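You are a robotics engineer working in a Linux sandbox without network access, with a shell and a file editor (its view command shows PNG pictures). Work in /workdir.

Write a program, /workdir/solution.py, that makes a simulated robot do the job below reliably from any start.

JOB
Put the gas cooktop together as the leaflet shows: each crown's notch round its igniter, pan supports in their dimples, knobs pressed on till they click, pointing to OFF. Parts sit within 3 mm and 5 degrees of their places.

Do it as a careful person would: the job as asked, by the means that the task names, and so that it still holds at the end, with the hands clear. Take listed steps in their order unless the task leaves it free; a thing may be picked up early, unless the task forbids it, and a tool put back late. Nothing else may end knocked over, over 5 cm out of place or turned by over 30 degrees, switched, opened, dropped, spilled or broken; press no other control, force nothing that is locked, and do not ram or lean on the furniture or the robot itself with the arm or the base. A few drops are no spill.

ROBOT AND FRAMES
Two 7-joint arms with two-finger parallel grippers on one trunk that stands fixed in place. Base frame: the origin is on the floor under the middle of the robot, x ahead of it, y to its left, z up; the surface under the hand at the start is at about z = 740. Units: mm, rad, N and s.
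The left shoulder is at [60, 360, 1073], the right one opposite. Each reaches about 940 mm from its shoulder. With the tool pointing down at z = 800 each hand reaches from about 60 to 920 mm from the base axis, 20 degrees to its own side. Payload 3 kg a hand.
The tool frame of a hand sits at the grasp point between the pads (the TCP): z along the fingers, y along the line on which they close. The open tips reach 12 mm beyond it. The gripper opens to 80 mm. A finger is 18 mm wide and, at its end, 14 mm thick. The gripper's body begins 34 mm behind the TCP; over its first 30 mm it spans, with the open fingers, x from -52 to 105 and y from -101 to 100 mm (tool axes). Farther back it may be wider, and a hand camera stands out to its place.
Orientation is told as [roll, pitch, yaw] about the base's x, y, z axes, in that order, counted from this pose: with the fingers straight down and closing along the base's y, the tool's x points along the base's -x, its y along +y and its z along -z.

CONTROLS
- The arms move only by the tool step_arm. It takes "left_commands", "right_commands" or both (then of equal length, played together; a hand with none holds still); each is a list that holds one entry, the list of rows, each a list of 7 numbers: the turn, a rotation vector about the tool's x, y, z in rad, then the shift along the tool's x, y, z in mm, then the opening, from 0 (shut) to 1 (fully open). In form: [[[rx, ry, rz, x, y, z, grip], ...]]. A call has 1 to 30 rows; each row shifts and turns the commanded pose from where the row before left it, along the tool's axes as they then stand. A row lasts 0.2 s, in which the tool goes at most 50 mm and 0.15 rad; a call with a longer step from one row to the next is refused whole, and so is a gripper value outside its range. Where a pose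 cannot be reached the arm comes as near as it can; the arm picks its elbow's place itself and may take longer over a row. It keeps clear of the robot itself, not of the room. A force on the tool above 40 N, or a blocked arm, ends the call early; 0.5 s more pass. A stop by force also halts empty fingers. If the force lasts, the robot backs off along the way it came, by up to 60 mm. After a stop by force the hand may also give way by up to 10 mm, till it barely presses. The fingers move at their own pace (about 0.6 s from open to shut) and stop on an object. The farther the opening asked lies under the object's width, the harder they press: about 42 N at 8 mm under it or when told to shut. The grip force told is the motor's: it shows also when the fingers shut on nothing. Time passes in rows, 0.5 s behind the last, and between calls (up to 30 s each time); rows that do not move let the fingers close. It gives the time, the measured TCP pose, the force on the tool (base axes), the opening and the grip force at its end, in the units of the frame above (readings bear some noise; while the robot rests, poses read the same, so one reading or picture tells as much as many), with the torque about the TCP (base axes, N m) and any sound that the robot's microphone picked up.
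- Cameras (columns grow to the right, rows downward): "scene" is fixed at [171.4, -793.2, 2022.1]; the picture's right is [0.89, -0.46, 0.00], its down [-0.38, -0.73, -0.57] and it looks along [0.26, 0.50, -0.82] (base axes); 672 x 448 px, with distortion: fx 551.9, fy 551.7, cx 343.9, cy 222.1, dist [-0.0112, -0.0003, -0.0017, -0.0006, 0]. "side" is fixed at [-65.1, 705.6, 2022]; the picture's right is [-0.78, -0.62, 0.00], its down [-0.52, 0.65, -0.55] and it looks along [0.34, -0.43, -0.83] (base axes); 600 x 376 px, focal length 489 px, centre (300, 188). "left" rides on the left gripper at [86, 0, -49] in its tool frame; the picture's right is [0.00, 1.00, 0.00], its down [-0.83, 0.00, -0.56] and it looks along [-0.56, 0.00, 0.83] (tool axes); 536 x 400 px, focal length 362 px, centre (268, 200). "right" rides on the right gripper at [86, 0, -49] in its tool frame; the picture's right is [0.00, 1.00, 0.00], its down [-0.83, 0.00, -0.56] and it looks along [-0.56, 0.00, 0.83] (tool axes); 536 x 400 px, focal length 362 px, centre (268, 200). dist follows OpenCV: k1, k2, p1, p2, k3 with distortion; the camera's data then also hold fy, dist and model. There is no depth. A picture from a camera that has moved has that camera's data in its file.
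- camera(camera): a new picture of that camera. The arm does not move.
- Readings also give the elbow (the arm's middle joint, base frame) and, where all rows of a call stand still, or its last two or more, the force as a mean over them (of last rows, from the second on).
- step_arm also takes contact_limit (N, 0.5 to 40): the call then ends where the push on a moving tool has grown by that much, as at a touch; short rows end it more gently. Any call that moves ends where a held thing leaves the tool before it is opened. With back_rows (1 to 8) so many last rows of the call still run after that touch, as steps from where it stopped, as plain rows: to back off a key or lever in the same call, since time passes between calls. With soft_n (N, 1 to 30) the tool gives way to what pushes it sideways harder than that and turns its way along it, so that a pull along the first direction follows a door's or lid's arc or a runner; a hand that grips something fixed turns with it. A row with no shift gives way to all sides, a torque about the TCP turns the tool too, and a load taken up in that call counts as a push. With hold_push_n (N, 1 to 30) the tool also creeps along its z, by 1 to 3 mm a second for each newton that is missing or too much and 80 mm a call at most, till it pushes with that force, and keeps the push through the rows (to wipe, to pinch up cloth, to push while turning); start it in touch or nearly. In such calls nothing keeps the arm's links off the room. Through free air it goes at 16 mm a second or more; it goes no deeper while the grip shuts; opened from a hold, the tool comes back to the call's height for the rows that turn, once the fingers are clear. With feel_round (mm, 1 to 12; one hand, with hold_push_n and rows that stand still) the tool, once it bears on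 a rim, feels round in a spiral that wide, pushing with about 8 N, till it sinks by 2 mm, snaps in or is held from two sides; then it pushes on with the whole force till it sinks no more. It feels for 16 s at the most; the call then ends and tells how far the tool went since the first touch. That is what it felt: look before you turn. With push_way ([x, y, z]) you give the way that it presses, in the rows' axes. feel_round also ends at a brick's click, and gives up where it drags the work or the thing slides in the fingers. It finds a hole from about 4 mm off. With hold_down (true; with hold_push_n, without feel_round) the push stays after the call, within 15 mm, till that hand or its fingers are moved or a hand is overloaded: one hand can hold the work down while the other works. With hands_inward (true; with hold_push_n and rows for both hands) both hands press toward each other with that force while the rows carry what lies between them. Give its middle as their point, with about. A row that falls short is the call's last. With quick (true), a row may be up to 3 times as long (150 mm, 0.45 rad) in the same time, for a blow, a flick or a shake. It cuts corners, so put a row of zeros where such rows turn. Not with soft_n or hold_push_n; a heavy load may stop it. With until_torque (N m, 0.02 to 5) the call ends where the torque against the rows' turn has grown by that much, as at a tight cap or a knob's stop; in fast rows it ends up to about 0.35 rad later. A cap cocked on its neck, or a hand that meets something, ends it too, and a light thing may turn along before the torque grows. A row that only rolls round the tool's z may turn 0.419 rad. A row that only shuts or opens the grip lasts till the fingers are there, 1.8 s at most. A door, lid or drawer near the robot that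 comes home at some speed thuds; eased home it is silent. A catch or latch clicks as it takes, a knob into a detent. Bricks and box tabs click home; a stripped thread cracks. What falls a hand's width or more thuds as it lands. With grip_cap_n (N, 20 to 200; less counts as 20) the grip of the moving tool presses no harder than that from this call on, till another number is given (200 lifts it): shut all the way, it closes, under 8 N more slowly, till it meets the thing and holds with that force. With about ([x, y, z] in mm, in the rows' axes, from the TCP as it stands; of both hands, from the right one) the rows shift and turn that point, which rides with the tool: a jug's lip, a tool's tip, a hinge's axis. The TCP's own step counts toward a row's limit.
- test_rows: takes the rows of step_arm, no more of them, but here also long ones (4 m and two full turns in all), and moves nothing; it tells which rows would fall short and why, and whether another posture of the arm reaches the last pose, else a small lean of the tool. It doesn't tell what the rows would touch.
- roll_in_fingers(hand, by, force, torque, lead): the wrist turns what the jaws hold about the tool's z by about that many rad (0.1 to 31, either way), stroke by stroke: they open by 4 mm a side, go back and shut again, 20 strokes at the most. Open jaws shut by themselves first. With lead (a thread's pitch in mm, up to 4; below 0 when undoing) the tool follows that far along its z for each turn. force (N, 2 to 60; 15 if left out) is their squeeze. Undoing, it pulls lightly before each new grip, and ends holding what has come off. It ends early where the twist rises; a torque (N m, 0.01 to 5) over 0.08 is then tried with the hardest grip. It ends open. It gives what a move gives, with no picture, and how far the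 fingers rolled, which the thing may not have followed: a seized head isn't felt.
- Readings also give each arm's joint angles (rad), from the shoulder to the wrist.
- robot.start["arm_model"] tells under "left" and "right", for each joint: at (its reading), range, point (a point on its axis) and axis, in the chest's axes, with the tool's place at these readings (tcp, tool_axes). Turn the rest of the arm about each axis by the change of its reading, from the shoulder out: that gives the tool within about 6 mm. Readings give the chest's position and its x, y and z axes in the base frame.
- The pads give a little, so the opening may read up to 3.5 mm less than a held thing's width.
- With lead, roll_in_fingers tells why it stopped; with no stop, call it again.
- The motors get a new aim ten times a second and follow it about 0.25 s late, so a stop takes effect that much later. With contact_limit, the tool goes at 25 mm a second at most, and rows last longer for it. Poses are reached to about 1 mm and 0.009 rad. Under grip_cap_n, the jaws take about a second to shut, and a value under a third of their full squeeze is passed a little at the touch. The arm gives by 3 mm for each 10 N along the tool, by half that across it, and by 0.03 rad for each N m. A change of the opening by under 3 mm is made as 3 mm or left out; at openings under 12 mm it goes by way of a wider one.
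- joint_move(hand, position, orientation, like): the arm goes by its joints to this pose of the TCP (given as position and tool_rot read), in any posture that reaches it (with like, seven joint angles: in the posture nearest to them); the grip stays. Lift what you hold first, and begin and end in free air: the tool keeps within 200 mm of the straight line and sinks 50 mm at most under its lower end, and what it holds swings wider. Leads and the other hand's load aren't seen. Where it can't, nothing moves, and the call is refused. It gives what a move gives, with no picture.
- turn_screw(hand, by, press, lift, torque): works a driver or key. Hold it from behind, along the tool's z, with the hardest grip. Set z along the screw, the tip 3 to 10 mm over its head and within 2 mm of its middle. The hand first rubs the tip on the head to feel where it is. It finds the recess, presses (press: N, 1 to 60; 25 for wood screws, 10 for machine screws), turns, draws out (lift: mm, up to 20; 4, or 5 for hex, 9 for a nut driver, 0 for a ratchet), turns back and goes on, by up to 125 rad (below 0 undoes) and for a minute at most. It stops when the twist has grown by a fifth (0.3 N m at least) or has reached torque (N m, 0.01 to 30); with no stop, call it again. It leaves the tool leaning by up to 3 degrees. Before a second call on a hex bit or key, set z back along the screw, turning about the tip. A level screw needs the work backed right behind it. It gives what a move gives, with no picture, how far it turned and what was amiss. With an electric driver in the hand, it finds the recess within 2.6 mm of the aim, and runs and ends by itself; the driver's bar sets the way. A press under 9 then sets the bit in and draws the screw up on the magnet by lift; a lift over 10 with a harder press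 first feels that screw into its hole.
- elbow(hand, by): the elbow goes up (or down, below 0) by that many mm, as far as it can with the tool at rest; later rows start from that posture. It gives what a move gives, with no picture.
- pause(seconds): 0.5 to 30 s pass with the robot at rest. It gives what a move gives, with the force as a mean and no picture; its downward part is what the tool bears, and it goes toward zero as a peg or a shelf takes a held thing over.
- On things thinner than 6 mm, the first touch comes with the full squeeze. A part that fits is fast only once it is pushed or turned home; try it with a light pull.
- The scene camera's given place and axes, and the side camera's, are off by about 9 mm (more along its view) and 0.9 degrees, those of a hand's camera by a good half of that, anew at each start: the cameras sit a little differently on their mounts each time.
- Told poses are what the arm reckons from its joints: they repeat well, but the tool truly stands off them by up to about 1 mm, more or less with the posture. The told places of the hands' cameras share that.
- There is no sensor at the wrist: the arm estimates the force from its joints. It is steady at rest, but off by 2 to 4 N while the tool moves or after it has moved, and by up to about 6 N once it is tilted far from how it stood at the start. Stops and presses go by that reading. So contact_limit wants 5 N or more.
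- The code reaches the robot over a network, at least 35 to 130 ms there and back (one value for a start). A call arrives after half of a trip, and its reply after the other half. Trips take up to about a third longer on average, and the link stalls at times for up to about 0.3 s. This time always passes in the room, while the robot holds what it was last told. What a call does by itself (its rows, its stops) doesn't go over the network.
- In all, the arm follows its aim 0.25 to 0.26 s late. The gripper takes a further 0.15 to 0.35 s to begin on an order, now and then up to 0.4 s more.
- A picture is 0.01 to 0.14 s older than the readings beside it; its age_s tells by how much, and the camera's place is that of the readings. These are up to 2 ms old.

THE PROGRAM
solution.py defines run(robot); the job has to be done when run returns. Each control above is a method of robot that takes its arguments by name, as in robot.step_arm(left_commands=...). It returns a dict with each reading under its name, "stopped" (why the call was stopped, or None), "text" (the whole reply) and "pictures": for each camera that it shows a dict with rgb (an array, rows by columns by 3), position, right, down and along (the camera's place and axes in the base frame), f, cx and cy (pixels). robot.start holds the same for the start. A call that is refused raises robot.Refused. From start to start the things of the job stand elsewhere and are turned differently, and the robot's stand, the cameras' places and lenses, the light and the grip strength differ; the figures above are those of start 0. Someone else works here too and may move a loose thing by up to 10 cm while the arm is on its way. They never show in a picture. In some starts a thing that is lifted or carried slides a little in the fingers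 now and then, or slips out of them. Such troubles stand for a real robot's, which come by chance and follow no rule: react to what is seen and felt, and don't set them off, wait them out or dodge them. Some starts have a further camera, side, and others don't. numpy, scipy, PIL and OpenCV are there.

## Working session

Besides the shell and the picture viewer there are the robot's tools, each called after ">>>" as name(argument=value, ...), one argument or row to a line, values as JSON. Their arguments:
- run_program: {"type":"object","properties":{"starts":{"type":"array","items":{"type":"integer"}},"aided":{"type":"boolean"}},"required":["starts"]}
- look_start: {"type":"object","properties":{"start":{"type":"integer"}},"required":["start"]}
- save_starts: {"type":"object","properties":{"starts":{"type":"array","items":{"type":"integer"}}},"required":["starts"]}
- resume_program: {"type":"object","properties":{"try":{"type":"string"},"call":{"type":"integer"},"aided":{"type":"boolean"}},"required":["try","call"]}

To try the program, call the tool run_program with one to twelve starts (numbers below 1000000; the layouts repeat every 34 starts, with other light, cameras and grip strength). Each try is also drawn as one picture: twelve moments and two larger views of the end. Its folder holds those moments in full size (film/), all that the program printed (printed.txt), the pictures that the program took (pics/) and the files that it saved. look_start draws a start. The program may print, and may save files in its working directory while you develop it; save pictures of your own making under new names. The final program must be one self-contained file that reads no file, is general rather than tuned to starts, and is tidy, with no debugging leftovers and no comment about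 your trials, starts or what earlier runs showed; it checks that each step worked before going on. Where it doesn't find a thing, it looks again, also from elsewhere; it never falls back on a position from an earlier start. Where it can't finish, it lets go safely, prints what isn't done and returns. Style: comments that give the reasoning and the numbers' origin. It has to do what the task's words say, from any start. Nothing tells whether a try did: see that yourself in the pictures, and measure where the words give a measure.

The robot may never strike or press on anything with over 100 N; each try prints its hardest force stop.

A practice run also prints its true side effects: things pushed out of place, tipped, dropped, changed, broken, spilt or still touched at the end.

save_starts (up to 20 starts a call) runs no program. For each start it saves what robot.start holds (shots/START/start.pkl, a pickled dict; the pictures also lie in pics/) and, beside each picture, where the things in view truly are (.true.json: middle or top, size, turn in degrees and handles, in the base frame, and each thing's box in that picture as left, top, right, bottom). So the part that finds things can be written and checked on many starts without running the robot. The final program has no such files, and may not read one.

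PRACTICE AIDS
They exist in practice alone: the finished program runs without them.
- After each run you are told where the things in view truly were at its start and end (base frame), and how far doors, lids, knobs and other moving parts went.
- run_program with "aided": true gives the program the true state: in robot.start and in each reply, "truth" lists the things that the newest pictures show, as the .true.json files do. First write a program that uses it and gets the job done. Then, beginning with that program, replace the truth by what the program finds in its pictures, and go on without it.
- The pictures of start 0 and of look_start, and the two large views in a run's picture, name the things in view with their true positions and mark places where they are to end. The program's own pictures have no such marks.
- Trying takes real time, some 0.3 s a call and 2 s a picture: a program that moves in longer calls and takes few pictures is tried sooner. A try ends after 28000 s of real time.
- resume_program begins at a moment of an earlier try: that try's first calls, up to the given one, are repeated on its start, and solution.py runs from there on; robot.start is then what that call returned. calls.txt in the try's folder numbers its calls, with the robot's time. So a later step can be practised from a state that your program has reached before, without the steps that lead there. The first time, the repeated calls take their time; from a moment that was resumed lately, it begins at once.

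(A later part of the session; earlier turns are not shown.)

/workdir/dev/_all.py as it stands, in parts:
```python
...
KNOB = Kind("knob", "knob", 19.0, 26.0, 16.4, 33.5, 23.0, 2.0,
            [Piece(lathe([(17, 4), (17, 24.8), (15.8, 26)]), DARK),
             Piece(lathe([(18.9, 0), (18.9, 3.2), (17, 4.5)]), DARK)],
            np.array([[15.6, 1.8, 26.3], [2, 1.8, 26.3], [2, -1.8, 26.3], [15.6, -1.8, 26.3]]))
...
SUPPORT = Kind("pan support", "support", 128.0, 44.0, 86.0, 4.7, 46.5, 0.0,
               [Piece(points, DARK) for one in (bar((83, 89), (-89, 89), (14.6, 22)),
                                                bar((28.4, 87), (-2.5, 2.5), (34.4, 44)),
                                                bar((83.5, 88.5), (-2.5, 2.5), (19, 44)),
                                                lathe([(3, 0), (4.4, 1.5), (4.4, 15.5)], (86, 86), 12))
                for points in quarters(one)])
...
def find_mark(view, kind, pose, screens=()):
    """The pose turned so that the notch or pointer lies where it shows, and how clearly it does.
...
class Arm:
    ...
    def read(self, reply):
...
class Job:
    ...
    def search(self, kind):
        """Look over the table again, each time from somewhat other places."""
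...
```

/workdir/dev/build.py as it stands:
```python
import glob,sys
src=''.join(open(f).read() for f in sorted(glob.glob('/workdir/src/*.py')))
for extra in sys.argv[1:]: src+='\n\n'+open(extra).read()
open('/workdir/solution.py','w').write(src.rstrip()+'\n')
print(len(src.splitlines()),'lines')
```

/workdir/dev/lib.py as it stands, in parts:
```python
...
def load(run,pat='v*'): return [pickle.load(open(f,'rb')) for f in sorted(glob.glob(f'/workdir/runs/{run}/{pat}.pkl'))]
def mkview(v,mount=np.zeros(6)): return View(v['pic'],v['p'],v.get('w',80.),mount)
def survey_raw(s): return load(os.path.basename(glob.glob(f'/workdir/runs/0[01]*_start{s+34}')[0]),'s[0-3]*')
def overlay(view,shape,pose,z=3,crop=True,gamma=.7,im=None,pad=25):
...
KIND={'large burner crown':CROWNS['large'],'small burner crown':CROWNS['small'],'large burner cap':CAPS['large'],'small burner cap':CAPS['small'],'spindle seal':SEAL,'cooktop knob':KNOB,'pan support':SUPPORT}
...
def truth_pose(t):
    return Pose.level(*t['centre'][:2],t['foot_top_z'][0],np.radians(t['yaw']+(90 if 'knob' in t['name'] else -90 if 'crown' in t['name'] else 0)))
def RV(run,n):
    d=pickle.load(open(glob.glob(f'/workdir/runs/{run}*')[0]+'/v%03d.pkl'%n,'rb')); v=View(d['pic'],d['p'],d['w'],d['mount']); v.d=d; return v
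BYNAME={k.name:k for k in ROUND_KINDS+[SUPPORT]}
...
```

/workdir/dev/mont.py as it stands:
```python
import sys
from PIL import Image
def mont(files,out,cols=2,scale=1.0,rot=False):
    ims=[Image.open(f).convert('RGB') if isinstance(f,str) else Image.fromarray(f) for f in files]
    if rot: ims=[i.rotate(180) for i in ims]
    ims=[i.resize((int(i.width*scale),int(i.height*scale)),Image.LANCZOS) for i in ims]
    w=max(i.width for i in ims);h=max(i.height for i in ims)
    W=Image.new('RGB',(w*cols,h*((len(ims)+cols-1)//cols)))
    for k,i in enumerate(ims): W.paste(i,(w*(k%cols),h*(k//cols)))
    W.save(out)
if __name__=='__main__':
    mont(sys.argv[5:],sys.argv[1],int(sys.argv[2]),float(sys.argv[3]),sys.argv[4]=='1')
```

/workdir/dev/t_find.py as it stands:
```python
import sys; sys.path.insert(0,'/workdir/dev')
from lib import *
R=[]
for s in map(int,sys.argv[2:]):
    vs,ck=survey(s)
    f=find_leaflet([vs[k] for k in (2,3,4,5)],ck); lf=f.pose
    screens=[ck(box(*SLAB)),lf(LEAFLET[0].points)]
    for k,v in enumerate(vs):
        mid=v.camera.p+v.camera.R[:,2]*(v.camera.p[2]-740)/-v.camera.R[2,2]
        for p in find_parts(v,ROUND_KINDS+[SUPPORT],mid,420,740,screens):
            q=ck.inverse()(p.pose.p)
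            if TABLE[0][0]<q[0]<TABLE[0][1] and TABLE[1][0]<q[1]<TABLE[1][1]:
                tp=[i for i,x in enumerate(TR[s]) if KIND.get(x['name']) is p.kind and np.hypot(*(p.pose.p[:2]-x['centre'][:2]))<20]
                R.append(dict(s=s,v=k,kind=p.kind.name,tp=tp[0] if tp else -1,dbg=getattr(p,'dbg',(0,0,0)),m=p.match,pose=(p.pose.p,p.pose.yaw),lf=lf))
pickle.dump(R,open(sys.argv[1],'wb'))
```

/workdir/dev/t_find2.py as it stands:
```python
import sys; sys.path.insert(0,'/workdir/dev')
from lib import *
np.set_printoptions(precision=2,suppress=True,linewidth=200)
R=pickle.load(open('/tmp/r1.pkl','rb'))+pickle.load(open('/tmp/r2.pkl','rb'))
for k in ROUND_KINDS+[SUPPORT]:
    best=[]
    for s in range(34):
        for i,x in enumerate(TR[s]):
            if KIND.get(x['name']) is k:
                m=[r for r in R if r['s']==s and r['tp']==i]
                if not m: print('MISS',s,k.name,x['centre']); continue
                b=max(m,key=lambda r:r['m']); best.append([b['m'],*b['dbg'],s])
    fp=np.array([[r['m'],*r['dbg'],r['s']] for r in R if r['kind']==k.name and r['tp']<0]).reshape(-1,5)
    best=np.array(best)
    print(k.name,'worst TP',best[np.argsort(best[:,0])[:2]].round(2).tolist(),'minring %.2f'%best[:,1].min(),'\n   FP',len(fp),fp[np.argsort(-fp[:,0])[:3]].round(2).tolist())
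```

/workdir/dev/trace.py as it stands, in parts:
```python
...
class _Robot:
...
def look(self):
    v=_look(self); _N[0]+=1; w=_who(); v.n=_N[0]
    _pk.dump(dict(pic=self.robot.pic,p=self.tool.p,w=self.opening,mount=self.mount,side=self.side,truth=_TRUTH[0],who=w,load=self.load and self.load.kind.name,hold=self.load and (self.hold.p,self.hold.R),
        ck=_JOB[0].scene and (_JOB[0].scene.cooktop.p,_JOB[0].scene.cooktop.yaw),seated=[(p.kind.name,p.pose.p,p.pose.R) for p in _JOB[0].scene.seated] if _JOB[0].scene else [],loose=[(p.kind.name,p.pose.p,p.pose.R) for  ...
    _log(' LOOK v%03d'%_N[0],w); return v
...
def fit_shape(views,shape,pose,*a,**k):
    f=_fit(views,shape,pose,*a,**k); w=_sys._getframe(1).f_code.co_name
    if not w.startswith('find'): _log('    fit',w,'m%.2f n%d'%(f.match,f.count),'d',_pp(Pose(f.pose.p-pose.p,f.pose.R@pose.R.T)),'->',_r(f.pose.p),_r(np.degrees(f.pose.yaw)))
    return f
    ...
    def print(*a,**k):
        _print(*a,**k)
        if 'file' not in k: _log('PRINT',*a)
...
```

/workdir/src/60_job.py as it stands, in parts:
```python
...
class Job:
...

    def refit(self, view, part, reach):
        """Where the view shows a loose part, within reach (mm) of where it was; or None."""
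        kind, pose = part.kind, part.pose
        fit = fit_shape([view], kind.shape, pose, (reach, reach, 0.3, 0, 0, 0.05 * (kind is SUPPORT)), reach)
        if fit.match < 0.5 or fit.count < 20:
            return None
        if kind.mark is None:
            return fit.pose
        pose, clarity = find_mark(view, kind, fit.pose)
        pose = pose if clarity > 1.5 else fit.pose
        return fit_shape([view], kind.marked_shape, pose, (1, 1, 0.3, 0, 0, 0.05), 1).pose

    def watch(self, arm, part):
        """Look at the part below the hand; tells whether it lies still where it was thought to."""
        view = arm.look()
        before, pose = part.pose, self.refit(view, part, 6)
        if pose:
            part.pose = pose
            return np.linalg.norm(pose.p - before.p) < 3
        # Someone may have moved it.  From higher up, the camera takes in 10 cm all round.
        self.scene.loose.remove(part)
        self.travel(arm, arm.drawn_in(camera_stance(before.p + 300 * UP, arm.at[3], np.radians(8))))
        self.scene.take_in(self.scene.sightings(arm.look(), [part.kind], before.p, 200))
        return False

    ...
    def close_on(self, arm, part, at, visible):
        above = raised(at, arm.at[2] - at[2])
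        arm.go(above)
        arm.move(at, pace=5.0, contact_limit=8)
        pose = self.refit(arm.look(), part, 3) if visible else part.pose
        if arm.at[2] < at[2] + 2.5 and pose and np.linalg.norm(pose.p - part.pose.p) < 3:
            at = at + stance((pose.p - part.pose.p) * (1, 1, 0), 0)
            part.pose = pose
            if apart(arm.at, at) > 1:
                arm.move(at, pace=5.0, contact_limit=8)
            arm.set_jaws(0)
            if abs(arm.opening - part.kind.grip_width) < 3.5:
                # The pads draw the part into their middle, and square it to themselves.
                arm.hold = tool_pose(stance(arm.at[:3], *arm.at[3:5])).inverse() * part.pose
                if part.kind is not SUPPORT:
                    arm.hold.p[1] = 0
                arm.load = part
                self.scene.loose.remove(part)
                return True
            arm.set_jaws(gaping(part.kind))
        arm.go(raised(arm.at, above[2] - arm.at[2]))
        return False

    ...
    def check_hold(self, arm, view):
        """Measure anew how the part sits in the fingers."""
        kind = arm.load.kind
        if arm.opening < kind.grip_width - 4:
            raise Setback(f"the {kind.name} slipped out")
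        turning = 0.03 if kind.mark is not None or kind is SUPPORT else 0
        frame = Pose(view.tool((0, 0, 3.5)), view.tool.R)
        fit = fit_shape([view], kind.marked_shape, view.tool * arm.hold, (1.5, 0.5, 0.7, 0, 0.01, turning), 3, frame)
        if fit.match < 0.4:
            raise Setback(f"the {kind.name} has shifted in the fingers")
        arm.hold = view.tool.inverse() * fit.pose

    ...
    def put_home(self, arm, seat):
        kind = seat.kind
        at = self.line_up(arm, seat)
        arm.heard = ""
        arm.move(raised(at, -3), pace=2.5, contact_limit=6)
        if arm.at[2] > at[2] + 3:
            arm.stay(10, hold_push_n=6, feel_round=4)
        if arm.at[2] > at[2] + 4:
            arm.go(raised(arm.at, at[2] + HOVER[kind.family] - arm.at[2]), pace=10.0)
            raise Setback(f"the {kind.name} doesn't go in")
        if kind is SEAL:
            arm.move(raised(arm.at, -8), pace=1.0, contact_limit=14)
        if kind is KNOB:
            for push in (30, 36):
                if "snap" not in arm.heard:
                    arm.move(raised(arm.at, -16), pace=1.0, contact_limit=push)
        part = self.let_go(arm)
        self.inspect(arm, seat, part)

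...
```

```bash
cd /workdir && python - <<'E'
import re
p='src/60_job.py'; s=open(p).read()
old=s[s.index("    def refit(self, view, part, reach):"):s.index("    def watch(self, arm, part):")]
new='''    def refit(self, view, part, reach, least=0.5):
        """Where the view shows a loose part, within reach (mm) of where it was; or None."""
        kind, pose = part.kind, part.pose
        fit = fit_shape([view], kind.shape, pose, (reach, reach, 0, 0, 0, 0.05 * (kind is SUPPORT)), reach)
        if fit.match < least or fit.count < 20:
            return None
        if kind.mark is None or least < 0.5:
            return fit.pose
        pose, clarity = find_mark(view, kind, fit.pose)
        pose = pose if clarity > 1.5 else fit.pose
        return fit_shape([view], kind.marked_shape, pose, (1, 1, 0, 0, 0, 0.05), 1).pose

'''
s=s.replace(old,new)
s=s.replace("pose = self.refit(arm.look(), part, 3) if visible","pose = self.refit(arm.look(), part, 3, 0.3) if visible")
s=s.replace("for push in (30, 36):","for push in (30, 37, 37):")
s=s.replace("turning = 0.03 if kind.mark is not None or kind is SUPPORT else 0\n        frame","turning = 0.004 if kind is KNOB else 0.03 if kind.mark is not None or kind is SUPPORT else 0\n        frame")
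open(p,'w').write(s)
E
python dev/build.py dev/trace.py; (python dev/t_find.py /tmp/r1.pkl $(seq 0 16) & python dev/t_find.py /tmp/r2.pkl $(seq 17 33); wait; python dev/t_find2.py) 2>&1 | tail -20
```

```text
1495 lines
Traceback (most recent call last):
  File "/workdir/dev/t_find.py", line 6, in <module>
    f=find_leaflet([vs[k] for k in (2,3,4,5)],ck); lf=f.pose
                    ~~^^^
IndexError: list index out of range
large crown worst TP [[0.73, 0.0, 0.0, 0.0, 29.0], [0.75, 1.31, 0.75, 1.0, 2.0]] minring 0.00 
   FP 691 [[0.67, 0.76, 0.67, 1.0, 15.0], [0.6, 0.48, 0.6, 0.97, 6.0], [0.58, 0.73, 0.58, 1.0, 8.0]]
small crown worst TP [[0.7, 1.24, 0.89, 0.63, 11.0], [0.79, 1.21, 0.79, 1.0, 9.0]] minring 0.00 
   FP 677 [[0.62, 0.72, 0.62, 1.0, 9.0], [0.61, 0.66, 0.61, 1.0, 5.0], [0.6, 0.54, 0.6, 1.0, 16.0]]
large cap worst TP [[0.89, 1.45, 0.89, 1.0, 2.0], [1.0, 0.0, 0.0, 0.0, 31.0]] minring 0.00 
   FP 224 [[0.65, 0.0, 0.0, 0.0, 18.0], [0.58, 0.0, 0.0, 0.0, 30.0], [0.57, 1.18, 0.76, 0.56, 5.0]]
small cap worst TP [[1.0, 1.49, 1.0, 0.99, 3.0], [1.0, 1.53, 1.0, 1.0, 0.0]] minring 0.00 
   FP 267 [[0.61, 0.82, 0.61, 1.0, 10.0], [0.6, 0.76, 0.6, 1.0, 14.0], [0.6, 0.0, 0.0, 0.0, 23.0]]
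spindle seal worst TP [[0.59, 1.51, 0.59, 1.0, 7.0], [0.61, 1.52, 0.61, 1.0, 7.0]] minring 0.00 
   FP 0 []
knob worst TP [[0.86, 0.0, 0.0, 0.0, 33.0], [0.89, 1.28, 0.93, 0.93, 16.0]] minring 0.00 
   FP 400 [[0.6, 0.0, 0.0, 0.0, 27.0], [0.54, 0.0, 0.0, 0.0, 33.0], [0.54, 0.0, 0.0, 0.0, 24.0]]
pan support worst TP [[0.86, 0.0, 0.0, 0.0, 22.0], [0.86, 0.0, 0.0, 0.0, 31.0]] minring 0.00 
   FP 134 [[0.49, 0.41, 0.67, 0.54, 3.0], [0.46, 0.44, 0.66, 0.48, 16.0], [0.45, 0.35, 0.62, 0.52, 14.0]]
```

```bash
cd /workdir && sed -i "s#glob.glob(f'/workdir/runs/0\[01\]\*_start{s+34}')\[0\]#sorted(glob.glob(f'/workdir/runs/0[01]*_start{s+34}'))[0]#" dev/lib.py && grep -n survey_raw dev/lib.py | head -1; (python dev/t_find.py /tmp/r1.pkl $(seq 0 16); python dev/t_find2.py) 2>&1 | tail -20
```

```text
11:def survey_raw(s): return load(os.path.basename(sorted(glob.glob(f'/workdir/runs/0[01]*_start{s+34}'))[0]),'s[0-3]*')
large crown worst TP [[0.73, 0.0, 0.0, 0.0, 29.0], [0.77, 0.0, 0.0, 0.0, 2.0]] minring 0.00 
   FP 0 []
small crown worst TP [[0.7, 0.0, 0.0, 0.0, 11.0], [0.8, 0.0, 0.0, 0.0, 9.0]] minring 0.00 
   FP 4 [[0.52, 0.0, 0.0, 0.0, 18.0], [0.52, 0.0, 0.0, 0.0, 9.0], [0.51, 0.0, 0.0, 0.0, 15.0]]
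large cap worst TP [[0.89, 0.0, 0.0, 0.0, 2.0], [1.0, 0.0, 0.0, 0.0, 31.0]] minring 0.00 
   FP 4 [[0.65, 0.0, 0.0, 0.0, 18.0], [0.6, 0.0, 0.0, 0.0, 5.0], [0.58, 0.0, 0.0, 0.0, 30.0]]
small cap worst TP [[0.81, 0.0, 0.0, 0.0, 9.0], [1.0, 0.0, 0.0, 0.0, 3.0]] minring 0.00 
   FP 11 [[0.6, 0.0, 0.0, 0.0, 23.0], [0.57, 0.0, 0.0, 0.0, 14.0], [0.56, 0.0, 0.0, 0.0, 32.0]]
spindle seal worst TP [[0.65, 0.0, 0.0, 0.0, 7.0], [0.67, 0.0, 0.0, 0.0, 7.0]] minring 0.00 
   FP 0 []
knob worst TP [[0.79, 0.0, 0.0, 0.0, 7.0], [0.86, 0.0, 0.0, 0.0, 16.0]] minring 0.00 
   FP 5 [[0.6, 0.0, 0.0, 0.0, 27.0], [0.54, 0.0, 0.0, 0.0, 33.0], [0.54, 0.0, 0.0, 0.0, 24.0]]
pan support worst TP [[0.86, 0.0, 0.0, 0.0, 22.0], [0.86, 0.0, 0.0, 0.0, 31.0]] minring 0.00 
   FP 0 []
```

>>> run_program(
  starts=[42,43,44,45,46,47,48,49,50,51,52,53],
  aided=true,
)

```text
start 42: the program ran to its end; ended at 392 s after 268 calls; force stops 0; side effects: none; picture: runs/018_start42/film.png
truly, at the start (base frame, mm): large burner crown middle [597.0, 364.0, 751.0], turned -147.0 degrees; large burner cap middle [718.0, 378.0, 746.0], turned 23.0 degrees; pan support middle [424.0, 462.0, 762.0], turned 99.0 degrees; spindle seal middle [885.0, -235.0, 744.0], turned -65.0 degrees; small burner crown middle [626.0, -356.0, 751.0], turned -144.0 degrees; small burner cap middle [487.0, -538.0, 746.0], turned 106.0 degrees; pan support middle [429.0, -367.0, 762.0], turned -170.0 degrees; spindle seal middle [720.0, -273.0, 744.0], turned 149.0 degrees; cooktop knob middle [753.0, -497.0, 753.0], turned 121.0 degrees; cooktop knob middle [812.0, -253.0, 753.0], turned -125.0 degrees; leaflet middle [829.0, 72.0, 873.0], turned -105.0 degrees
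truly, at the end (base frame, mm): large burner crown middle [506.0, 160.0, 804.0], turned -90.0 degrees; large burner cap middle [505.0, 161.0, 816.0], turned 3.0 degrees; pan support middle [505.0, 160.0, 812.0], turned 0.0 degrees; spindle seal middle [451.0, -178.0, 794.0], turned -66.0 degrees; small burner crown middle [505.0, -35.0, 804.0], turned -89.0 degrees; small burner cap middle [505.0, -35.0, 816.0], turned 165.0 degrees; pan support middle [504.0, -35.0, 812.0], turned -180.0 degrees; spindle seal middle [560.0, -177.0, 794.0], turned -131.0 degrees; cooktop knob middle [560.0, -178.0, 805.0], turned -90.0 degrees; cooktop knob middle [450.0, -178.0, 805.0], turned -91.0 degrees
not done: []
time 392 real 361 cpu 20 calls 268 pics 66

start 43: the program ran to its end; ended at 407 s after 281 calls; force stops 0; side effects: none; picture: runs/018_start43/film.png
truly, at the start (base frame, mm): large burner crown middle [725.0, 306.0, 751.0], turned -108.0 degrees; large burner cap middle [708.0, 419.0, 746.0], turned 106.0 degrees; pan support middle [485.0, 425.0, 762.0], turned -152.0 degrees; spindle seal middle [818.0, -270.0, 744.0], turned -162.0 degrees; small burner crown middle [854.0, -365.0, 751.0], turned -90.0 degrees; small burner cap middle [875.0, -490.0, 746.0], turned 6.0 degrees; pan support middle [510.0, -424.0, 762.0], turned -96.0 degrees; spindle seal middle [619.0, -589.0, 744.0], turned 144.0 degrees; cooktop knob middle [732.0, -441.0, 753.0], turned 180.0 degrees; cooktop knob middle [685.0, -353.0, 753.0], turned 159.0 degrees; leaflet middle [874.0, 4.0, 873.0], turned -102.0 degrees
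truly, at the end (base frame, mm): large burner crown middle [556.0, 110.0, 804.0], turned -90.0 degrees; large burner cap middle [555.0, 111.0, 816.0], turned 66.0 degrees; pan support middle [555.0, 110.0, 812.0], turned -90.0 degrees; small burner crown middle [556.0, -84.0, 804.0], turned -90.0 degrees; small burner cap middle [555.0, -85.0, 816.0], turned 27.0 degrees; pan support middle [555.0, -85.0, 812.0], turned 180.0 degrees; spindle seal middle [611.0, -228.0, 794.0], turned -117.0 degrees; cooktop knob middle [610.0, -228.0, 805.0], turned -90.0 degrees; cooktop knob middle [500.0, -228.0, 805.0], turned -91.0 degrees
not done: []
time 407 real 373 cpu 23 calls 281 pics 69

start 44: the program ran to its end; ended at 399 s after 271 calls; force stops 0; side effects: none; picture: runs/018_start44/film.png
truly, at the start (base frame, mm): large burner crown middle [662.0, 314.0, 751.0], turned 174.0 degrees; large burner cap middle [680.0, 493.0, 746.0], turned 66.0 degrees; pan support middle [421.0, 536.0, 762.0], turned 169.0 degrees; spindle seal middle [651.0, -27.0, 744.0], turned -108.0 degrees; small burner crown middle [540.0, -265.0, 751.0], turned 108.0 degrees; small burner cap middle [666.0, -244.0, 746.0], turned 45.0 degrees; pan support middle [377.0, -392.0, 762.0], turned 96.0 degrees; spindle seal middle [547.0, -333.0, 744.0], turned 176.0 degrees; cooktop knob middle [516.0, -493.0, 753.0], turned 20.0 degrees; cooktop knob middle [762.0, -268.0, 753.0], turned 28.0 degrees; leaflet middle [801.0, 33.0, 873.0], turned -96.0 degrees
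truly, at the end (base frame, mm): large burner crown middle [456.0, 210.0, 804.0], turned -90.0 degrees; large burner cap middle [455.0, 210.0, 816.0], turned 26.0 degrees; pan support middle [455.0, 210.0, 812.0], turned 90.0 degrees; spindle seal middle [400.0, -128.0, 795.0], turned 124.0 degrees; small burner crown middle [456.0, 16.0, 804.0], turned -90.0 degrees; small burner cap middle [454.0, 15.0, 816.0], turned 6.0 degrees; pan support middle [456.0, 15.0, 812.0], turned 90.0 degrees; spindle seal middle [510.0, -128.0, 794.0], turned -104.0 degrees; cooktop knob middle [400.0, -128.0, 805.0], turned -89.0 degrees; cooktop knob middle [510.0, -128.0, 805.0], turned -89.0 degrees
near seal: the right arm was stopped: stopped in row 16 (right hand): the held thing left the tool; the commanded pose is now the measured one
not done: []
time 399 real 360 cpu 24 calls 271 pics 64

start 45: the program ran to its end; ended at 441 s after 308 calls; force stops 0; side effects: none; picture: runs/018_start45/film.png
truly, at the start (base frame, mm): large burner crown middle [821.0, 325.0, 751.0], turned -160.0 degrees; large burner cap middle [661.0, 498.0, 746.0], turned 173.0 degrees; pan support middle [443.0, 468.0, 762.0], turned 88.0 degrees; spindle seal middle [688.0, -475.0, 744.0], turned 9.0 degrees; small burner crown middle [466.0, -270.0, 751.0], turned 26.0 degrees; small burner cap middle [808.0, -247.0, 746.0], turned -92.0 degrees; pan support middle [419.0, -429.0, 762.0], turned -100.0 degrees; spindle seal middle [612.0, -333.0, 744.0], turned -102.0 degrees; cooktop knob middle [605.0, -479.0, 753.0], turned 97.0 degrees; cooktop knob middle [903.0, -290.0, 753.0], turned 144.0 degrees; leaflet middle [784.0, 39.0, 873.0], turned -93.0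 degrees
truly, at the end (base frame, mm): large burner crown middle [505.0, 161.0, 804.0], turned -90.0 degrees; large burner cap middle [505.0, 160.0, 816.0], turned 127.0 degrees; pan support middle [505.0, 161.0, 812.0], turned 90.0 degrees; spindle seal middle [560.0, -177.0, 794.0], turned 109.0 degrees; small burner crown middle [506.0, -35.0, 804.0], turned -90.0 degrees; small burner cap middle [505.0, -35.0, 816.0], turned -132.0 degrees; pan support middle [505.0, -34.0, 812.0], turned 180.0 degrees; spindle seal middle [450.0, -178.0, 794.0], turned -101.0 degrees; cooktop knob middle [560.0, -178.0, 805.0], turned -91.0 degrees; cooktop knob middle [450.0, -178.0, 805.0], turned -91.0 degrees
large crown: the left arm was stopped: stopped in row 14 (left hand): the held thing left the tool; the commanded pose is now the measured one
large cap: the left arm was stopped: stopped in row 9 (left hand): the held thing left the tool; the commanded pose is now the measured one
not done: []
time 441 real 388 cpu 22 calls 308 pics 76

start 46: the program ran to its end; ended at 382 s after 264 calls; force stops 0; side effects: none; picture: runs/018_start46/film.png
truly, at the start (base frame, mm): large burner crown middle [759.0, 323.0, 751.0], turned 1.0 degrees; large burner cap middle [637.0, 377.0, 746.0], turned -31.0 degrees; pan support middle [467.0, 337.0, 762.0], turned -98.0 degrees; spindle seal middle [900.0, -362.0, 744.0], turned -110.0 degrees; small burner crown middle [684.0, -342.0, 751.0], turned -131.0 degrees; small burner cap middle [564.0, -579.0, 746.0], turned -162.0 degrees; pan support middle [488.0, -433.0, 762.0], turned 176.0 degrees; spindle seal middle [787.0, -482.0, 744.0], turned 103.0 degrees; cooktop knob middle [668.0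, -542.0, 753.0], turned 38.0 degrees; cooktop knob middle [775.0, -418.0, 753.0], turned -15.0 degrees
truly, at the end (base frame, mm): large burner crown middle [555.0, 111.0, 804.0], turned -89.0 degrees; large burner cap middle [556.0, 110.0, 816.0], turned -51.0 degrees; pan support middle [555.0, 111.0, 812.0], turned 0.0 degrees; spindle seal middle [500.0, -228.0, 794.0], turned -91.0 degrees; small burner crown middle [556.0, -85.0, 804.0], turned -90.0 degrees; small burner cap middle [556.0, -85.0, 816.0], turned -82.0 degrees; pan support middle [555.0, -84.0, 812.0], turned -180.0 degrees; spindle seal middle [610.0, -227.0, 794.0], turned -137.0 degrees; cooktop knob middle [500.0, -228.0, 805.0], turned -90.0 degrees; cooktop knob middle [610.0, -228.0, 805.0], turned -89.0 degrees
not done: []
time 382 real 346 cpu 20 calls 264 pics 63

start 47: the program ran to its end; ended at 412 s after 265 calls; force stops 0; side effects: none; picture: runs/018_start47/film.png
truly, at the start (base frame, mm): large burner crown middle [367.0, 451.0, 751.0], turned 44.0 degrees; large burner cap middle [586.0, 582.0, 746.0], turned -12.0 degrees; pan support middle [428.0, 617.0, 762.0], turned -89.0 degrees; spindle seal middle [716.0, -258.0, 744.0], turned 16.0 degrees; small burner crown middle [686.0, -417.0, 751.0], turned -126.0 degrees; small burner cap middle [546.0, -361.0, 746.0], turned 14.0 degrees; pan support middle [301.0, -273.0, 762.0], turned -113.0 degrees; spindle seal middle [531.0, -250.0, 744.0], turned 64.0 degrees; cooktop knob middle [596.0, -142.0, 753.0], turned 164.0 degrees; cooktop knob middle [496.0, -192.0, 753.0], turned -72.0 degrees; leaflet middle [721.0, 141.0, 873.0], turned -97.0 degrees
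truly, at the end (base frame, mm): large burner crown middle [406.0, 260.0, 804.0], turned -90.0 degrees; large burner cap middle [405.0, 260.0, 816.0], turned -53.0 degrees; pan support middle [406.0, 261.0, 812.0], turned -90.0 degrees; spindle seal middle [460.0, -77.0, 794.0], turned 109.0 degrees; small burner crown middle [405.0, 65.0, 804.0], turned -90.0 degrees; small burner cap middle [405.0, 66.0, 816.0], turned 70.0 degrees; pan support middle [405.0, 65.0, 812.0], turned -180.0 degrees; spindle seal middle [351.0, -78.0, 794.0], turned 153.0 degrees; cooktop knob middle [350.0, -78.0, 805.0], turned -89.0 degrees; cooktop knob middle [460.0, -78.0, 805.0], turned -90.0 degrees
small cap: the right arm was stopped: stopped in row 4 (right hand): the held thing left the tool; the commanded pose is now the measured one
not done: []
time 412 real 366 cpu 21 calls 265 pics 62

start 48: the program ran to its end; ended at 143 s after 111 calls; force stops 0; side effects: gh crown0 is still touched; picture: runs/018_start48/film.png
truly, at the start (base frame, mm): large burner crown middle [732.0, 377.0, 751.0], turned 48.0 degrees; large burner cap middle [732.0, 622.0, 746.0], turned -176.0 degrees; pan support middle [525.0, 443.0, 762.0], turned -81.0 degrees; spindle seal middle [768.0, -368.0, 744.0], turned -44.0 degrees; small burner crown middle [659.0, -232.0, 751.0], turned -172.0 degrees; small burner cap middle [749.0, -437.0, 746.0], turned -10.0 degrees; pan support middle [467.0, -326.0, 762.0], turned -90.0 degrees; spindle seal middle [723.0, -280.0, 744.0], turned 169.0 degrees; cooktop knob middle [884.0, -235.0, 753.0], turned 162.0 degrees; cooktop knob middle [649.0, -382.0, 753.0], turned -161.0 degrees; leaflet middle [860.0, 25.0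, 873.0], turned -92.0 degrees
truly, at the end (base frame, mm): large burner crown middle [683.0, 467.0, 770.0], turned -118.0 degrees; large burner cap middle [732.0, 622.0, 746.0], turned -176.0 degrees; pan support middle [525.0, 443.0, 762.0], turned -81.0 degrees; spindle seal middle [768.0, -368.0, 744.0], turned -44.0 degrees; small burner crown middle [659.0, -232.0, 751.0], turned -172.0 degrees; small burner cap middle [749.0, -437.0, 746.0], turned -10.0 degrees; pan support middle [467.0, -326.0, 762.0], turned -90.0 degrees; spindle seal middle [723.0, -280.0, 744.0], turned 169.0 degrees; cooktop knob middle [884.0, -235.0, 753.0], turned 162.0 degrees; cooktop knob middle [649.0, -382.0, 753.0], turned -161.0 degrees; burner carton middle [1055.0, 520.0, 790.0], turned -81.0 degrees
large crown: the left arm was stopped: stopped in row 4 (left hand): the held thing left the tool; the commanded pose is now the measured one
large crown: the large crown has shifted in the fingers
red:

Traceback (most recent call last):
  File "solution.py", line 1493, in run
    try: _JOB[0].run()
         ~~~~~~~~~~~^^
  File "solution.py", line 1427, in run
    self.recover(seat)
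    ~~~~~~~~~~~~^^^^^^
  File "solution.py", line 1411, in recover
    self.set_aside(arm, seat)
    ~~~~~~~~~~~~~~^^^^^^^^^^^
  File "solution.py", line 1336, in set_aside
    self.check_hold(arm, arm.look())
    ~~~~~~~~~~~~~~~^^^^^^^^^^^^^^^^^
  File "solution.py", line 1476, in w
    r=fn(self,*a,**k); after(self,r,*a); return r
  File "solution.py", line 1318, in check_hold
    raise Setback(f"the {kind.name} has shifted in the fingers")
<run_path>.Setback: the large crown has shifted in the fingers

time 143 real 135 cpu 15 calls 111 pics 30

start 49: the program ran to its end; ended at 387 s after 267 calls; force stops 0; side effects: none; picture: runs/018_start49/film.png
truly, at the start (base frame, mm): large burner crown middle [647.0, 508.0, 751.0], turned 85.0 degrees; large burner cap middle [498.0, 569.0, 746.0], turned -113.0 degrees; pan support middle [312.0, 560.0, 762.0], turned -174.0 degrees; spindle seal middle [781.0, -119.0, 744.0], turned 35.0 degrees; small burner crown middle [602.0, -456.0, 751.0], turned -159.0 degrees; small burner cap middle [464.0, -406.0, 746.0], turned 93.0 degrees; pan support middle [311.0, -259.0, 762.0], turned -102.0 degrees; spindle seal middle [550.0, -224.0, 744.0], turned 121.0 degrees; cooktop knob middle [525.0, -319.0, 753.0], turned 120.0 degrees; cooktop knob middle [640.0, -113.0, 753.0], turned 7.0 degrees; leaflet middle [768.0, 176.0, 873.0], turned -77.0 degrees
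truly, at the end (base frame, mm): large burner crown middle [405.0, 260.0, 804.0], turned -90.0 degrees; large burner cap middle [405.0, 260.0, 816.0], turned -153.0 degrees; pan support middle [405.0, 260.0, 812.0], turned 90.0 degrees; spindle seal middle [350.0, -78.0, 794.0], turned 85.0 degrees; small burner crown middle [406.0, 65.0, 804.0], turned -90.0 degrees; small burner cap middle [405.0, 65.0, 816.0], turned 153.0 degrees; pan support middle [405.0, 65.0, 812.0], turned -180.0 degrees; spindle seal middle [460.0, -78.0, 794.0], turned 142.0 degrees; cooktop knob middle [460.0, -78.0, 805.0], turned -91.0 degrees; cooktop knob middle [350.0, -78.0, 805.0], turned -92.0 degrees
not done: []
time 387 real 364 cpu 21 calls 267 pics 66

start 50: the program ran to its end; ended at 408 s after 277 calls; force stops 0; side effects: none; picture: runs/018_start50/film.png
truly, at the start (base frame, mm): large burner crown middle [636.0, 282.0, 751.0], turned 25.0 degrees; large burner cap middle [743.0, 238.0, 746.0], turned -98.0 degrees; pan support middle [423.0, 279.0, 762.0], turned 180.0 degrees; spindle seal middle [856.0, -476.0, 744.0], turned -158.0 degrees; small burner crown middle [645.0, -396.0, 751.0], turned -34.0 degrees; small burner cap middle [624.0, -521.0, 746.0], turned 123.0 degrees; pan support middle [445.0, -536.0, 762.0], turned 106.0 degrees; spindle seal middle [721.0, -597.0, 744.0], turned 20.0 degrees; cooktop knob middle [845.0, -561.0, 753.0], turned -54.0 degrees; cooktop knob middle [359.0, -378.0, 753.0], turned -130.0 degrees
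truly, at the end (base frame, mm): large burner crown middle [505.0, 60.0, 804.0], turned -90.0 degrees; large burner cap middle [505.0, 59.0, 816.0], turned -39.0 degrees; pan support middle [505.0, 60.0, 812.0], turned -180.0 degrees; spindle seal middle [450.0, -278.0, 794.0], turned -78.0 degrees; small burner crown middle [505.0, -135.0, 804.0], turned -90.0 degrees; small burner cap middle [505.0, -135.0, 816.0], turned 163.0 degrees; pan support middle [506.0, -135.0, 812.0], turned -180.0 degrees; spindle seal middle [561.0, -278.0, 794.0], turned -20.0 degrees; cooktop knob middle [450.0, -278.0, 805.0], turned -89.0 degrees; cooktop knob middle [560.0, -278.0, 805.0], turned -90.0 degrees
not done: []
time 408 real 362 cpu 22 calls 277 pics 68

start 51: the program ran to its end; ended at 450 s after 300 calls; force stops 1, the hardest at 44 N; side effects: none; picture: runs/018_start51/film.png
truly, at the start (base frame, mm): large burner crown middle [595.0, 483.0, 751.0], turned 88.0 degrees; large burner cap middle [484.0, 503.0, 746.0], turned -145.0 degrees; pan support middle [311.0, 516.0, 762.0], turned -98.0 degrees; spindle seal middle [525.0, -257.0, 744.0], turned -139.0 degrees; small burner crown middle [336.0, -174.0, 751.0], turned 89.0 degrees; small burner cap middle [615.0, -421.0, 746.0], turned -48.0 degrees; pan support middle [337.0, -359.0, 762.0], turned 37.0 degrees; spindle seal middle [631.0, -266.0, 744.0], turned 17.0 degrees; cooktop knob middle [882.0, -225.0, 753.0], turned 9.0 degrees; cooktop knob middle [647.0, -345.0, 753.0], turned 90.0 degrees; leaflet middle [769.0, 133.0, 873.0], turned -108.0 degrees
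truly, at the end (base frame, mm): large burner crown middle [405.0, 260.0, 804.0], turned -91.0 degrees; large burner cap middle [404.0, 261.0, 816.0], turned 175.0 degrees; pan support middle [405.0, 260.0, 812.0], turned 180.0 degrees; spindle seal middle [460.0, -78.0, 794.0], turned -99.0 degrees; small burner crown middle [405.0, 65.0, 804.0], turned -90.0 degrees; small burner cap middle [405.0, 65.0, 816.0], turned -8.0 degrees; pan support middle [405.0, 65.0, 812.0], turned 0.0 degrees; spindle seal middle [350.0, -78.0, 794.0], turned 97.0 degrees; cooktop knob middle [350.0, -78.0, 805.0], turned -91.0 degrees; cooktop knob middle [460.0, -78.0, 805.0], turned -92.0 degrees
small cap: the small cap has shifted in the fingers
not done: []
time 450 real 406 cpu 25 calls 300 pics 72

start 52: the program ran to its end; ended at 410 s after 276 calls; force stops 0; side effects: none; picture: runs/018_start52/film.png
truly, at the start (base frame, mm): large burner crown middle [751.0, 282.0, 751.0], turned -47.0 degrees; large burner cap middle [634.0, 426.0, 746.0], turned 103.0 degrees; pan support middle [410.0, 408.0, 762.0], turned -166.0 degrees; spindle seal middle [613.0, -353.0, 744.0], turned 79.0 degrees; small burner crown middle [614.0, -475.0, 751.0], turned -45.0 degrees; small burner cap middle [797.0, -331.0, 746.0], turned 160.0 degrees; pan support middle [406.0, -476.0, 762.0], turned 177.0 degrees; spindle seal middle [579.0, -553.0, 744.0], turned 165.0 degrees; cooktop knob middle [755.0, -432.0, 753.0], turned 162.0 degrees; cooktop knob middle [877.0, -422.0, 753.0], turned -170.0 degrees; leaflet middle [854.0, -34.0, 873.0], turned -94.0 degrees
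truly, at the end (base frame, mm): large burner crown middle [506.0, 110.0, 804.0], turned -89.0 degrees; large burner cap middle [506.0, 110.0, 816.0], turned 64.0 degrees; pan support middle [506.0, 109.0, 812.0], turned -90.0 degrees; spindle seal middle [450.0, -228.0, 794.0], turned 59.0 degrees; small burner crown middle [505.0, -85.0, 804.0], turned -90.0 degrees; small burner cap middle [505.0, -85.0, 816.0], turned 140.0 degrees; pan support middle [505.0, -86.0, 812.0], turned -180.0 degrees; spindle seal middle [560.0, -228.0, 794.0], turned -94.0 degrees; cooktop knob middle [560.0, -228.0, 805.0], turned -90.0 degrees; cooktop knob middle [450.0, -228.0, 805.0], turned -91.0 degrees
large cap: the left arm was stopped: stopped in row 4 (left hand): the held thing left the tool; the commanded pose is now the measured one
not done: []
time 410 real 375 cpu 21 calls 276 pics 66

start 53: the program ran to its end; ended at 403 s after 270 calls; force stops 0; side effects: none; picture: runs/018_start53/film.png
truly, at the start (base frame, mm): large burner crown middle [569.0, 240.0, 751.0], turned 117.0 degrees; large burner cap middle [755.0, 304.0, 746.0], turned -100.0 degrees; pan support middle [470.0, 425.0, 762.0], turned 178.0 degrees; spindle seal middle [767.0, -297.0, 744.0], turned -25.0 degrees; small burner crown middle [822.0, -546.0, 751.0], turned -123.0 degrees; small burner cap middle [704.0, -470.0, 746.0], turned -110.0 degrees; pan support middle [399.0, -457.0, 762.0], turned 90.0 degrees; spindle seal middle [610.0, -637.0, 744.0], turned -56.0 degrees; cooktop knob middle [570.0, -505.0, 753.0], turned -150.0 degrees; cooktop knob middle [861.0, -325.0, 753.0], turned 145.0 degrees
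truly, at the end (base frame, mm): large burner crown middle [506.0, 60.0, 804.0], turned -91.0 degrees; large burner cap middle [505.0, 61.0, 816.0], turned -140.0 degrees; pan support middle [505.0, 59.0, 812.0], turned -180.0 degrees; small burner crown middle [505.0, -135.0, 804.0], turned -90.0 degrees; small burner cap middle [505.0, -135.0, 816.0], turned -70.0 degrees; pan support middle [506.0, -135.0, 812.0], turned 90.0 degrees; cooktop knob middle [560.0, -278.0, 805.0], turned -91.0 degrees; cooktop knob middle [450.0, -278.0, 805.0], turned -91.0 degrees
not done: []
time 403 real 367 cpu 22 calls 270 pics 69
```

```bash
cd /workdir
for s in 48 51; do echo == $s; grep -n -B4 -A14 -m1 -E "left the tool|shifted" runs/018_start$s/trace.txt | cut -c1-200 | sed 's/, /,/g; s/-0\.0\b/0/g; s/\.0\b//g; s/  */ /g'; done
```

```text
== 48
62- 80 #64 close_on l 17 {'contact_limit': 8} [732.1,376.7,759.7] [0,-0.1,87.8] f [-1.4,1.2,-0.2] w 79.9 
63- 80 LOOK v019 close_on
64- 80 fit refit m0.58 n170 d [0.1,0.2,0] rpy[0,0,0] -> [731.9,376.7,739.7] -42.2
65- 82 #66 close_on l 2 [732.1,376.7,759.8] [-0.1,-0.1,87.8] f [-1.6,1.2,-0.4] w 68.6 
66: 84 #68 line_up l 24 [732.1,376.7,835.5] [-0.3,-0.1,87.9] f [-2.7,1.8,1.3] w 2.6 stopped in row 4 (left hand): the held thing left the tool; the commanded pose is now the measured one
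67- 84 PRINT large crown: the left arm was stopped: stopped in row 4 (left hand): the held thing left the tool; the commanded pose is now the measured one
68- 86 #69 let_go l 2 [732.3,376.5,835.4] [-0.3,-0.1,87.9] f [-2.3,1,2] w 79.5 
69- 87 #70 let_go l 6 [732.5,376.6,890.7] [-0.3,-0.1,87.9] f [0.5,0.8,0.6] w 79.5 
70- 91 #72 look_from l 14 [412.8,298.2,1184.9] [-0.1,29.3,-0.1] f [-2.1,0,-2.1] w 79.5 
71- 91 LOOK v020 look_from
72- 93 #75 look_from l 9 [413.5,608.7,1185.7] [0.2,29.2,0.1] f [-1.9,1.7,-2.3] w 79.5 
73- 93 LOOK v021 look_from
74- 96 #78 look_from l 7 [624.5,608.3,1200.9] [-0.1,14.1,0] f [-0.2,2.5,1.3] w 79.5 
75- 96 LOOK v022 look_from
76- 96 CHOOSE large crown left c4.6 [732.5,379.1,760.2] [88,0,0] direct
77- 100 #81 take l 16 [731.7,378.6,830.4] [0.2,0.1,88.1] f [-1,1.5,-1] w 79.5 
78- 101 #82 take l 2 [731.7,378.7,830.6] [0.2,0.1,88.1] f [-0.8,1.4,-1] w 79.5 
79- 101 LOOK v023 watch
80- 101 fit refit m0.88 n335 d [-0.3,0.2,0] rpy[0,0,0] -> [732.2,379.2,739.7] -42
== 51
171- 196 fit plate_in m1.00 n138 d [-0.1,-0.1,0] rpy[0,0,0] -> [404.6,64.9,790] -0.1
172- 197 #141 line_up r 3 [405.3,65.3,839.3] [-0.1,0,59.7] f [-2,1.6,-1.6] w 53.1 
173- 197 LOOK v037 line_up
174- 197 fit check_hold m0.36 n69 d [-1.3,-0.6,0.6] rpy[0.6,-0.3,0] -> [403.9,64.6,824.9] 39.6
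175: 197 PRINT small cap: the small cap has shifted in the fingers
176- 203 #144 set_aside r 22 [708.8,-215.6,774.6] [0.2,-0.3,19.8] f [-0.8,2.1,-1.6] w 53.1 
177- 203 LOOK v038 set_aside
178- 203 fit check_hold m0.86 n72 d [-0.1,0,0] rpy[0,0.1,0] -> [708.7,-215.5,759.5] -0.2
179- 203 hold [0.2,0,15.1] part [708.7,-215.5,759.5] rpy[0.3,0,-0.2] [([709,-216,766],-48,0,[760,772])]
180- 205 #146 set_aside r 10 {'contact_limit': 6} [709.9,-215.9,755] [0.2,-0.5,19.8] f [-1.6,2.7,3.5] w 53.1 
181- 207 #147 let_go r 2 [710.1,-215.9,755] [0.2,-0.4,19.8] f [-0.6,1.7,-2.2] w 69 
182- 209 #148 let_go r 6 [708.7,-215.9,806.7] [0.2,-0.3,19.8] f [-1,2.5,0.4] w 69 
183- 209 CHOOSE small cap right c2.6 [709.8,-215.8,755.5] [19.8,0,0] direct
184- 210 #150 take r 3 [710.4,-215.3,825.9] [-0.3,-0.2,20.3] f [0.5,-0.6,0.1] w 69 
185- 211 #151 take r 2 [710.4,-215.3,825.6] [-0.3,-0.2,20.3] f [0.5,-0.6,0] w 69 
186- 211 LOOK v039 watch
187- 211 fit refit m0.88 n140 d [-0.1,0.2,0] rpy[0,0,0] -> [709.7,-215.7,740] -0.2
188- 211 CHOOSE small cap right c2.6 [709.7,-215.7,755.5] [19.8,0,0] direct
189- 212 #153 close_on r 3 [709.3,-215.7,825.6] [-0.2,0.2,19.8] f [0,0.4,0.4] w 69 
```

```bash
cd /workdir && cat > dev/tq.sh <<'E'
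#!/bin/bash
# usage: tq.sh run first last
sed -n "$2,$3p" /workdir/runs/$1*/trace.txt | cut -c1-200 | sed 's/stopped in row \([0-9]*\) (.* hand): the force on the tool changed.*/TOUCH\1/; s/stopped in row \([0-9]*\) (.* hand): the held thing left.*/LEFT\1/; s/contact_limit/cl/; s/, /,/g; s/-0\.0\b/0/g; s/\.0\b//g; s/  */ /g'
E
chmod +x dev/tq.sh; dev/tq.sh 018_start48 81 140; echo; grep -n "44\.\|force" runs/018_start51/trace.txt | grep -i "stopped in" | grep -v "changed" | cut -c1-260; cat > dev/drops.py <<'E'
import sys; sys.path.insert(0,'/workdir/dev')
from lib import *
import re
for run in sys.argv[1:]:
  for d in sorted(glob.glob(f'/workdir/runs/{run}*')):
    L=open(d+'/trace.txt').read().splitlines()
    for i,l in enumerate(L):
        if 'left the tool' in l and 'PRINT' not in l:
            name=[x for x in L[:i] if 'CHOOSE' in x][-1].split('CHOOSE')[1].split(' c')[0:2]
            prev=[int(re.search(r'v(\d+)',x).group(1)) for x in L[:i] if 'LOOK' in x][-1]
            print(d[-11:],i+1,name[0],re.sub(r' +',' ',l)[:135])
            pos=np.array(eval(re.search(r'\[[^\]]*\]',l).group(0)))
            P=lambda n:pickle.load(open(d+'/v%03d.pkl'%n,'rb'))
            before={}
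            for n in range(1,prev+1):
                for t in P(n)['truth'] or []: before[(t['name'],tuple(t['centre']))]=1
            for n in range(prev+1,prev+7):
                if not os.path.exists(d+'/v%03d.pkl'%n): break
                new=[t for t in P(n)['truth'] or [] if (t['name'],tuple(t['centre'])) not in before and t['name'] in KIND and min([np.linalg.norm(np.subtract(c,t['centre'])) for nm,c in before if nm==t['name']]+[99])>1.5]
                if new: print('     v',n,[(t['name'],t['centre'],t['yaw'],t['tilt'],t['foot_top_z']) for t in new]); break
E
python dev/drops.py 017 018
```

```text
 101 fit refit m0.85 n376 d [0,0,0] rpy[0,0,-0.5] -> [732.2,379.2,739.7] -42.5
 101 CHOOSE large crown left c2.7 [732.2,379.2,760.2] [87.5,0,0] direct
 102 #84 close_on l 3 [732.8,379.9,830] [0,-0.1,87.4] f [-0.7,2.6,0.2] w 79.5 
 105 #85 close_on l 16 {'cl': 8} [732.9,378.5,774.3] [-0.2,-0.1,87.4] f [-1.3,1.6,0.9] w 79.5 TOUCH13
 105 LOOK v024 close_on
 105 fit refit m0.04 n337 d [0.5,0.6,0] rpy[0,0,0] -> [732.7,379.8,739.7] -42.5
 107 #87 close_on l 4 [732.4,378.6,830.2] [0,-0.1,87.4] f [-0.7,1.2,0.6] w 79.5 
 107 CHOOSE large crown left c2.7 [732.2,379.2,760.2] [87.5,0,0] direct
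 108 #89 take l 3 [732.5,378.6,830.2] [-0.1,-0.1,87.4] f [-0.8,1.3,0.5] w 79.5 
 109 #90 take l 2 [732.5,378.6,830.2] [-0.1,-0.1,87.4] f [-0.8,1.3,0.6] w 79.5 
 109 LOOK v025 watch
 109 fit refit m0.06 n335 d [-5.1,2.2,0] rpy[0,0,0] -> [727.1,381.4,739.7] -42.5
 112 #93 watch l 8 [734.7,435.2,957.5] [-0.1,26.3,87.7] f [-0.3,0.3,-1] w 79.5 
 112 LOOK v026 watch
 112 CHOOSE large crown left c5.6 [792.6,358.1,757.8] [-172,0,0] direct
 116 #96 take l 19 [767.9,391.4,907.7] [-0.3,11.1,-62.4] f [-1.5,-0.9,1.1] w 79.5 
 120 #97 take l 18 [792.7,357.8,827.3] [0.2,0.2,-171.7] f [-0.9,1.9,1] w 79.5 
 122 #98 take l 2 [792.7,357.8,827.3] [0.2,0.2,-171.7] f [-1,1.8,1] w 79.5 
 122 LOOK v027 watch
 122 fit refit m0.68 n335 d [-2.7,-0.1,0] rpy[0,0,0] -> [789.9,358.1,737.3] -42
 122 fit refit m0.67 n376 d [-0.1,0,0] rpy[0,0,0.5] -> [789.8,358.1,737.3] -41.5
 122 CHOOSE large crown left c3.7 [789.8,358.1,757.8] [-171.5,0,0] direct
 123 #100 close_on l 3 [789.4,358,827.2] [-0.2,0,-171.7] f [-0.7,1.6,1.4] w 79.5 
 127 #101 close_on l 16 {'cl': 8} [789.7,357.4,757.2] [-0.2,0,-171.7] f [-1.6,0.5,0.5] w 79.5 
 127 LOOK v028 close_on
 127 fit refit m0.35 n160 d [-1.6,0.1,0] rpy[0,0,0] -> [788.3,358.2,737.3] -41.5
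 128 #103 close_on l 3 {'cl': 8} [788.6,358.8,757.4] [0.4,-0.2,-171.2] f [-0.3,0.7,2.2] w 79.5 
 130 #104 close_on l 2 [788.5,358.9,757.6] [0.4,-0.3,-171.2] f [-1.3,-0.7,0.5] w 68.6 
 134 #106 line_up l 17 [679.6,289.5,836.8] [0.6,-0.4,-68.6] f [-0.9,0,-0.7] w 68.6 
 138 #107 line_up l 17 [554.9,208.9,839.2] [0.2,-0.1,50.6] f [-1.4,0.1,-0.1] w 68.3 
 138 LOOK v029 line_up
 138 fit check_hold m0.12 n209 d [0.8,-0.1,-0.2] rpy[0,0,0.4] -> [555.8,209,818.7] -179.3
 138 PRINT large crown: the large crown has shifted in the fingers
 143 #110 set_aside l 15 [686,468.5,781.1] [0.1,-0.5,20.3] f [-1.1,1.6,-0.6] w 68.3 
 143 LOOK v030 set_aside
 143 fit check_hold m0.12 n204 d [-1.3,-0.1,0.9] rpy[-0.1,0.2,1.8] -> [685.1,468.6,761.8] 151.7
 143 PRINT red:

Traceback (most recent call last):
 File "solution.py",line 1493,in run
 try: _JOB[0].run()
 ~~~~~~~~~~~^^
 File "solution.py",line 1427,in run
 self.recover(seat)
 ~~~~~~~~~~~~^^^^^^
 File "solution.py",line 1411,in recover
 self.set_aside(arm,seat)
 ~~~~~~~~~~~~~~^^^^^^^^^^^
 File "solution.py",line 1336,in set_aside
 self.check_hold(arm,arm.look())
 ~~~~~~~~~~~~~~~^^^^^^^^^^^^^^^^^
 File "solution.py",line 1476,in w
 r=fn(self,*a,**k); after(self,r,*a); return r
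 File "solution.py",line 1318,in check_hold
 raise Setback(f"the {kind.name} has shifted in the fingers")
<run_path>.Setback: the large crown has shifted in the fingers


394:  441  #293 put_home r 18 {'contact_limit': 30} [350.3, -78.0, 814.3] [0.0, 0.3, 120.5] f [-1.1, -0.1, 2.2] w 33.6 snap stopped in row 12 (right hand): the force on the tool passed its limit at 44 N (the readings are from after the stop); the command
017_start41 66  large  82 #67 set_aside l 23 [607.2, 335.2, 822.8] [0.0, 0.0, -61.1] f [0.4, 0.2, 1.5] w 42.0 stopped in row 6 (left hand): the held thing le
018_start44 265  near seal right  296 #206 set_aside r 21 [456.6, -284.9, 824.6] [0.2, 7.8, 56.5] f [1.1, 0.4, -0.9] w 0.0 stopped in row 16 (right hand): the held thin
     v 54 [('spindle seal', [400.0, -128.0, 832.0], 124.0, 180, [827.0, 837.0])]
018_start45 65  large  85 #67 line_up l 26 [693.8, 314.5, 840.3] [0.0, 0.0, -82.0] f [-2.5, 2.2, 0.9] w 16.0 stopped in row 14 (left hand): the held thing le
     v 20 [('large burner crown', [721.0, 339.0, 751.0], -138.0, 0, [740.0, 762.0])]
018_start45 138  large  168 #124 line_up l 19 [608.6, 384.9, 843.5] [0.2, -0.5, -3.2] f [-1.0, 0.7, 1.9] w 0.0 thud stopped in row 9 (left hand): the held thi
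     v 33 [('large burner cap', [625.0, 461.0, 746.0], 167.0, 0, [740.0, 752.0])]
018_start47 151  small  189 #131 line_up r 21 [545.9, -362.1, 842.4] [0.3, 0.1, 0.1] f [1.6, -1.2, -2.3] w 0.6 stopped in row 4 (right hand): the held thing l
     v 34 [('small burner cap', [546.0, -355.0, 746.0], 10.0, 0, [740.0, 752.0])]
018_start48 66  large  84 #68 line_up l 24 [732.1, 376.7, 835.5] [-0.3, -0.1, 87.9] f [-2.7, 1.8, 1.3] w 2.6 stopped in row 4 (left hand): the held thing lef
     v 20 [('large burner crown', [732.0, 380.0, 751.0], 48.0, 0, [740.0, 762.0])]
018_start52 121  large  145 #105 line_up l 18 [633.6, 426.2, 842.7] [0.1, -0.2, 9.7] f [1.1, 0.0, 0.0] w 58.0 stopped in row 4 (left hand): the held thing lef
     v 32 [('large burner cap', [505.0, 110.0, 836.0], 64.0, 0, [830.0, 842.0])]
```

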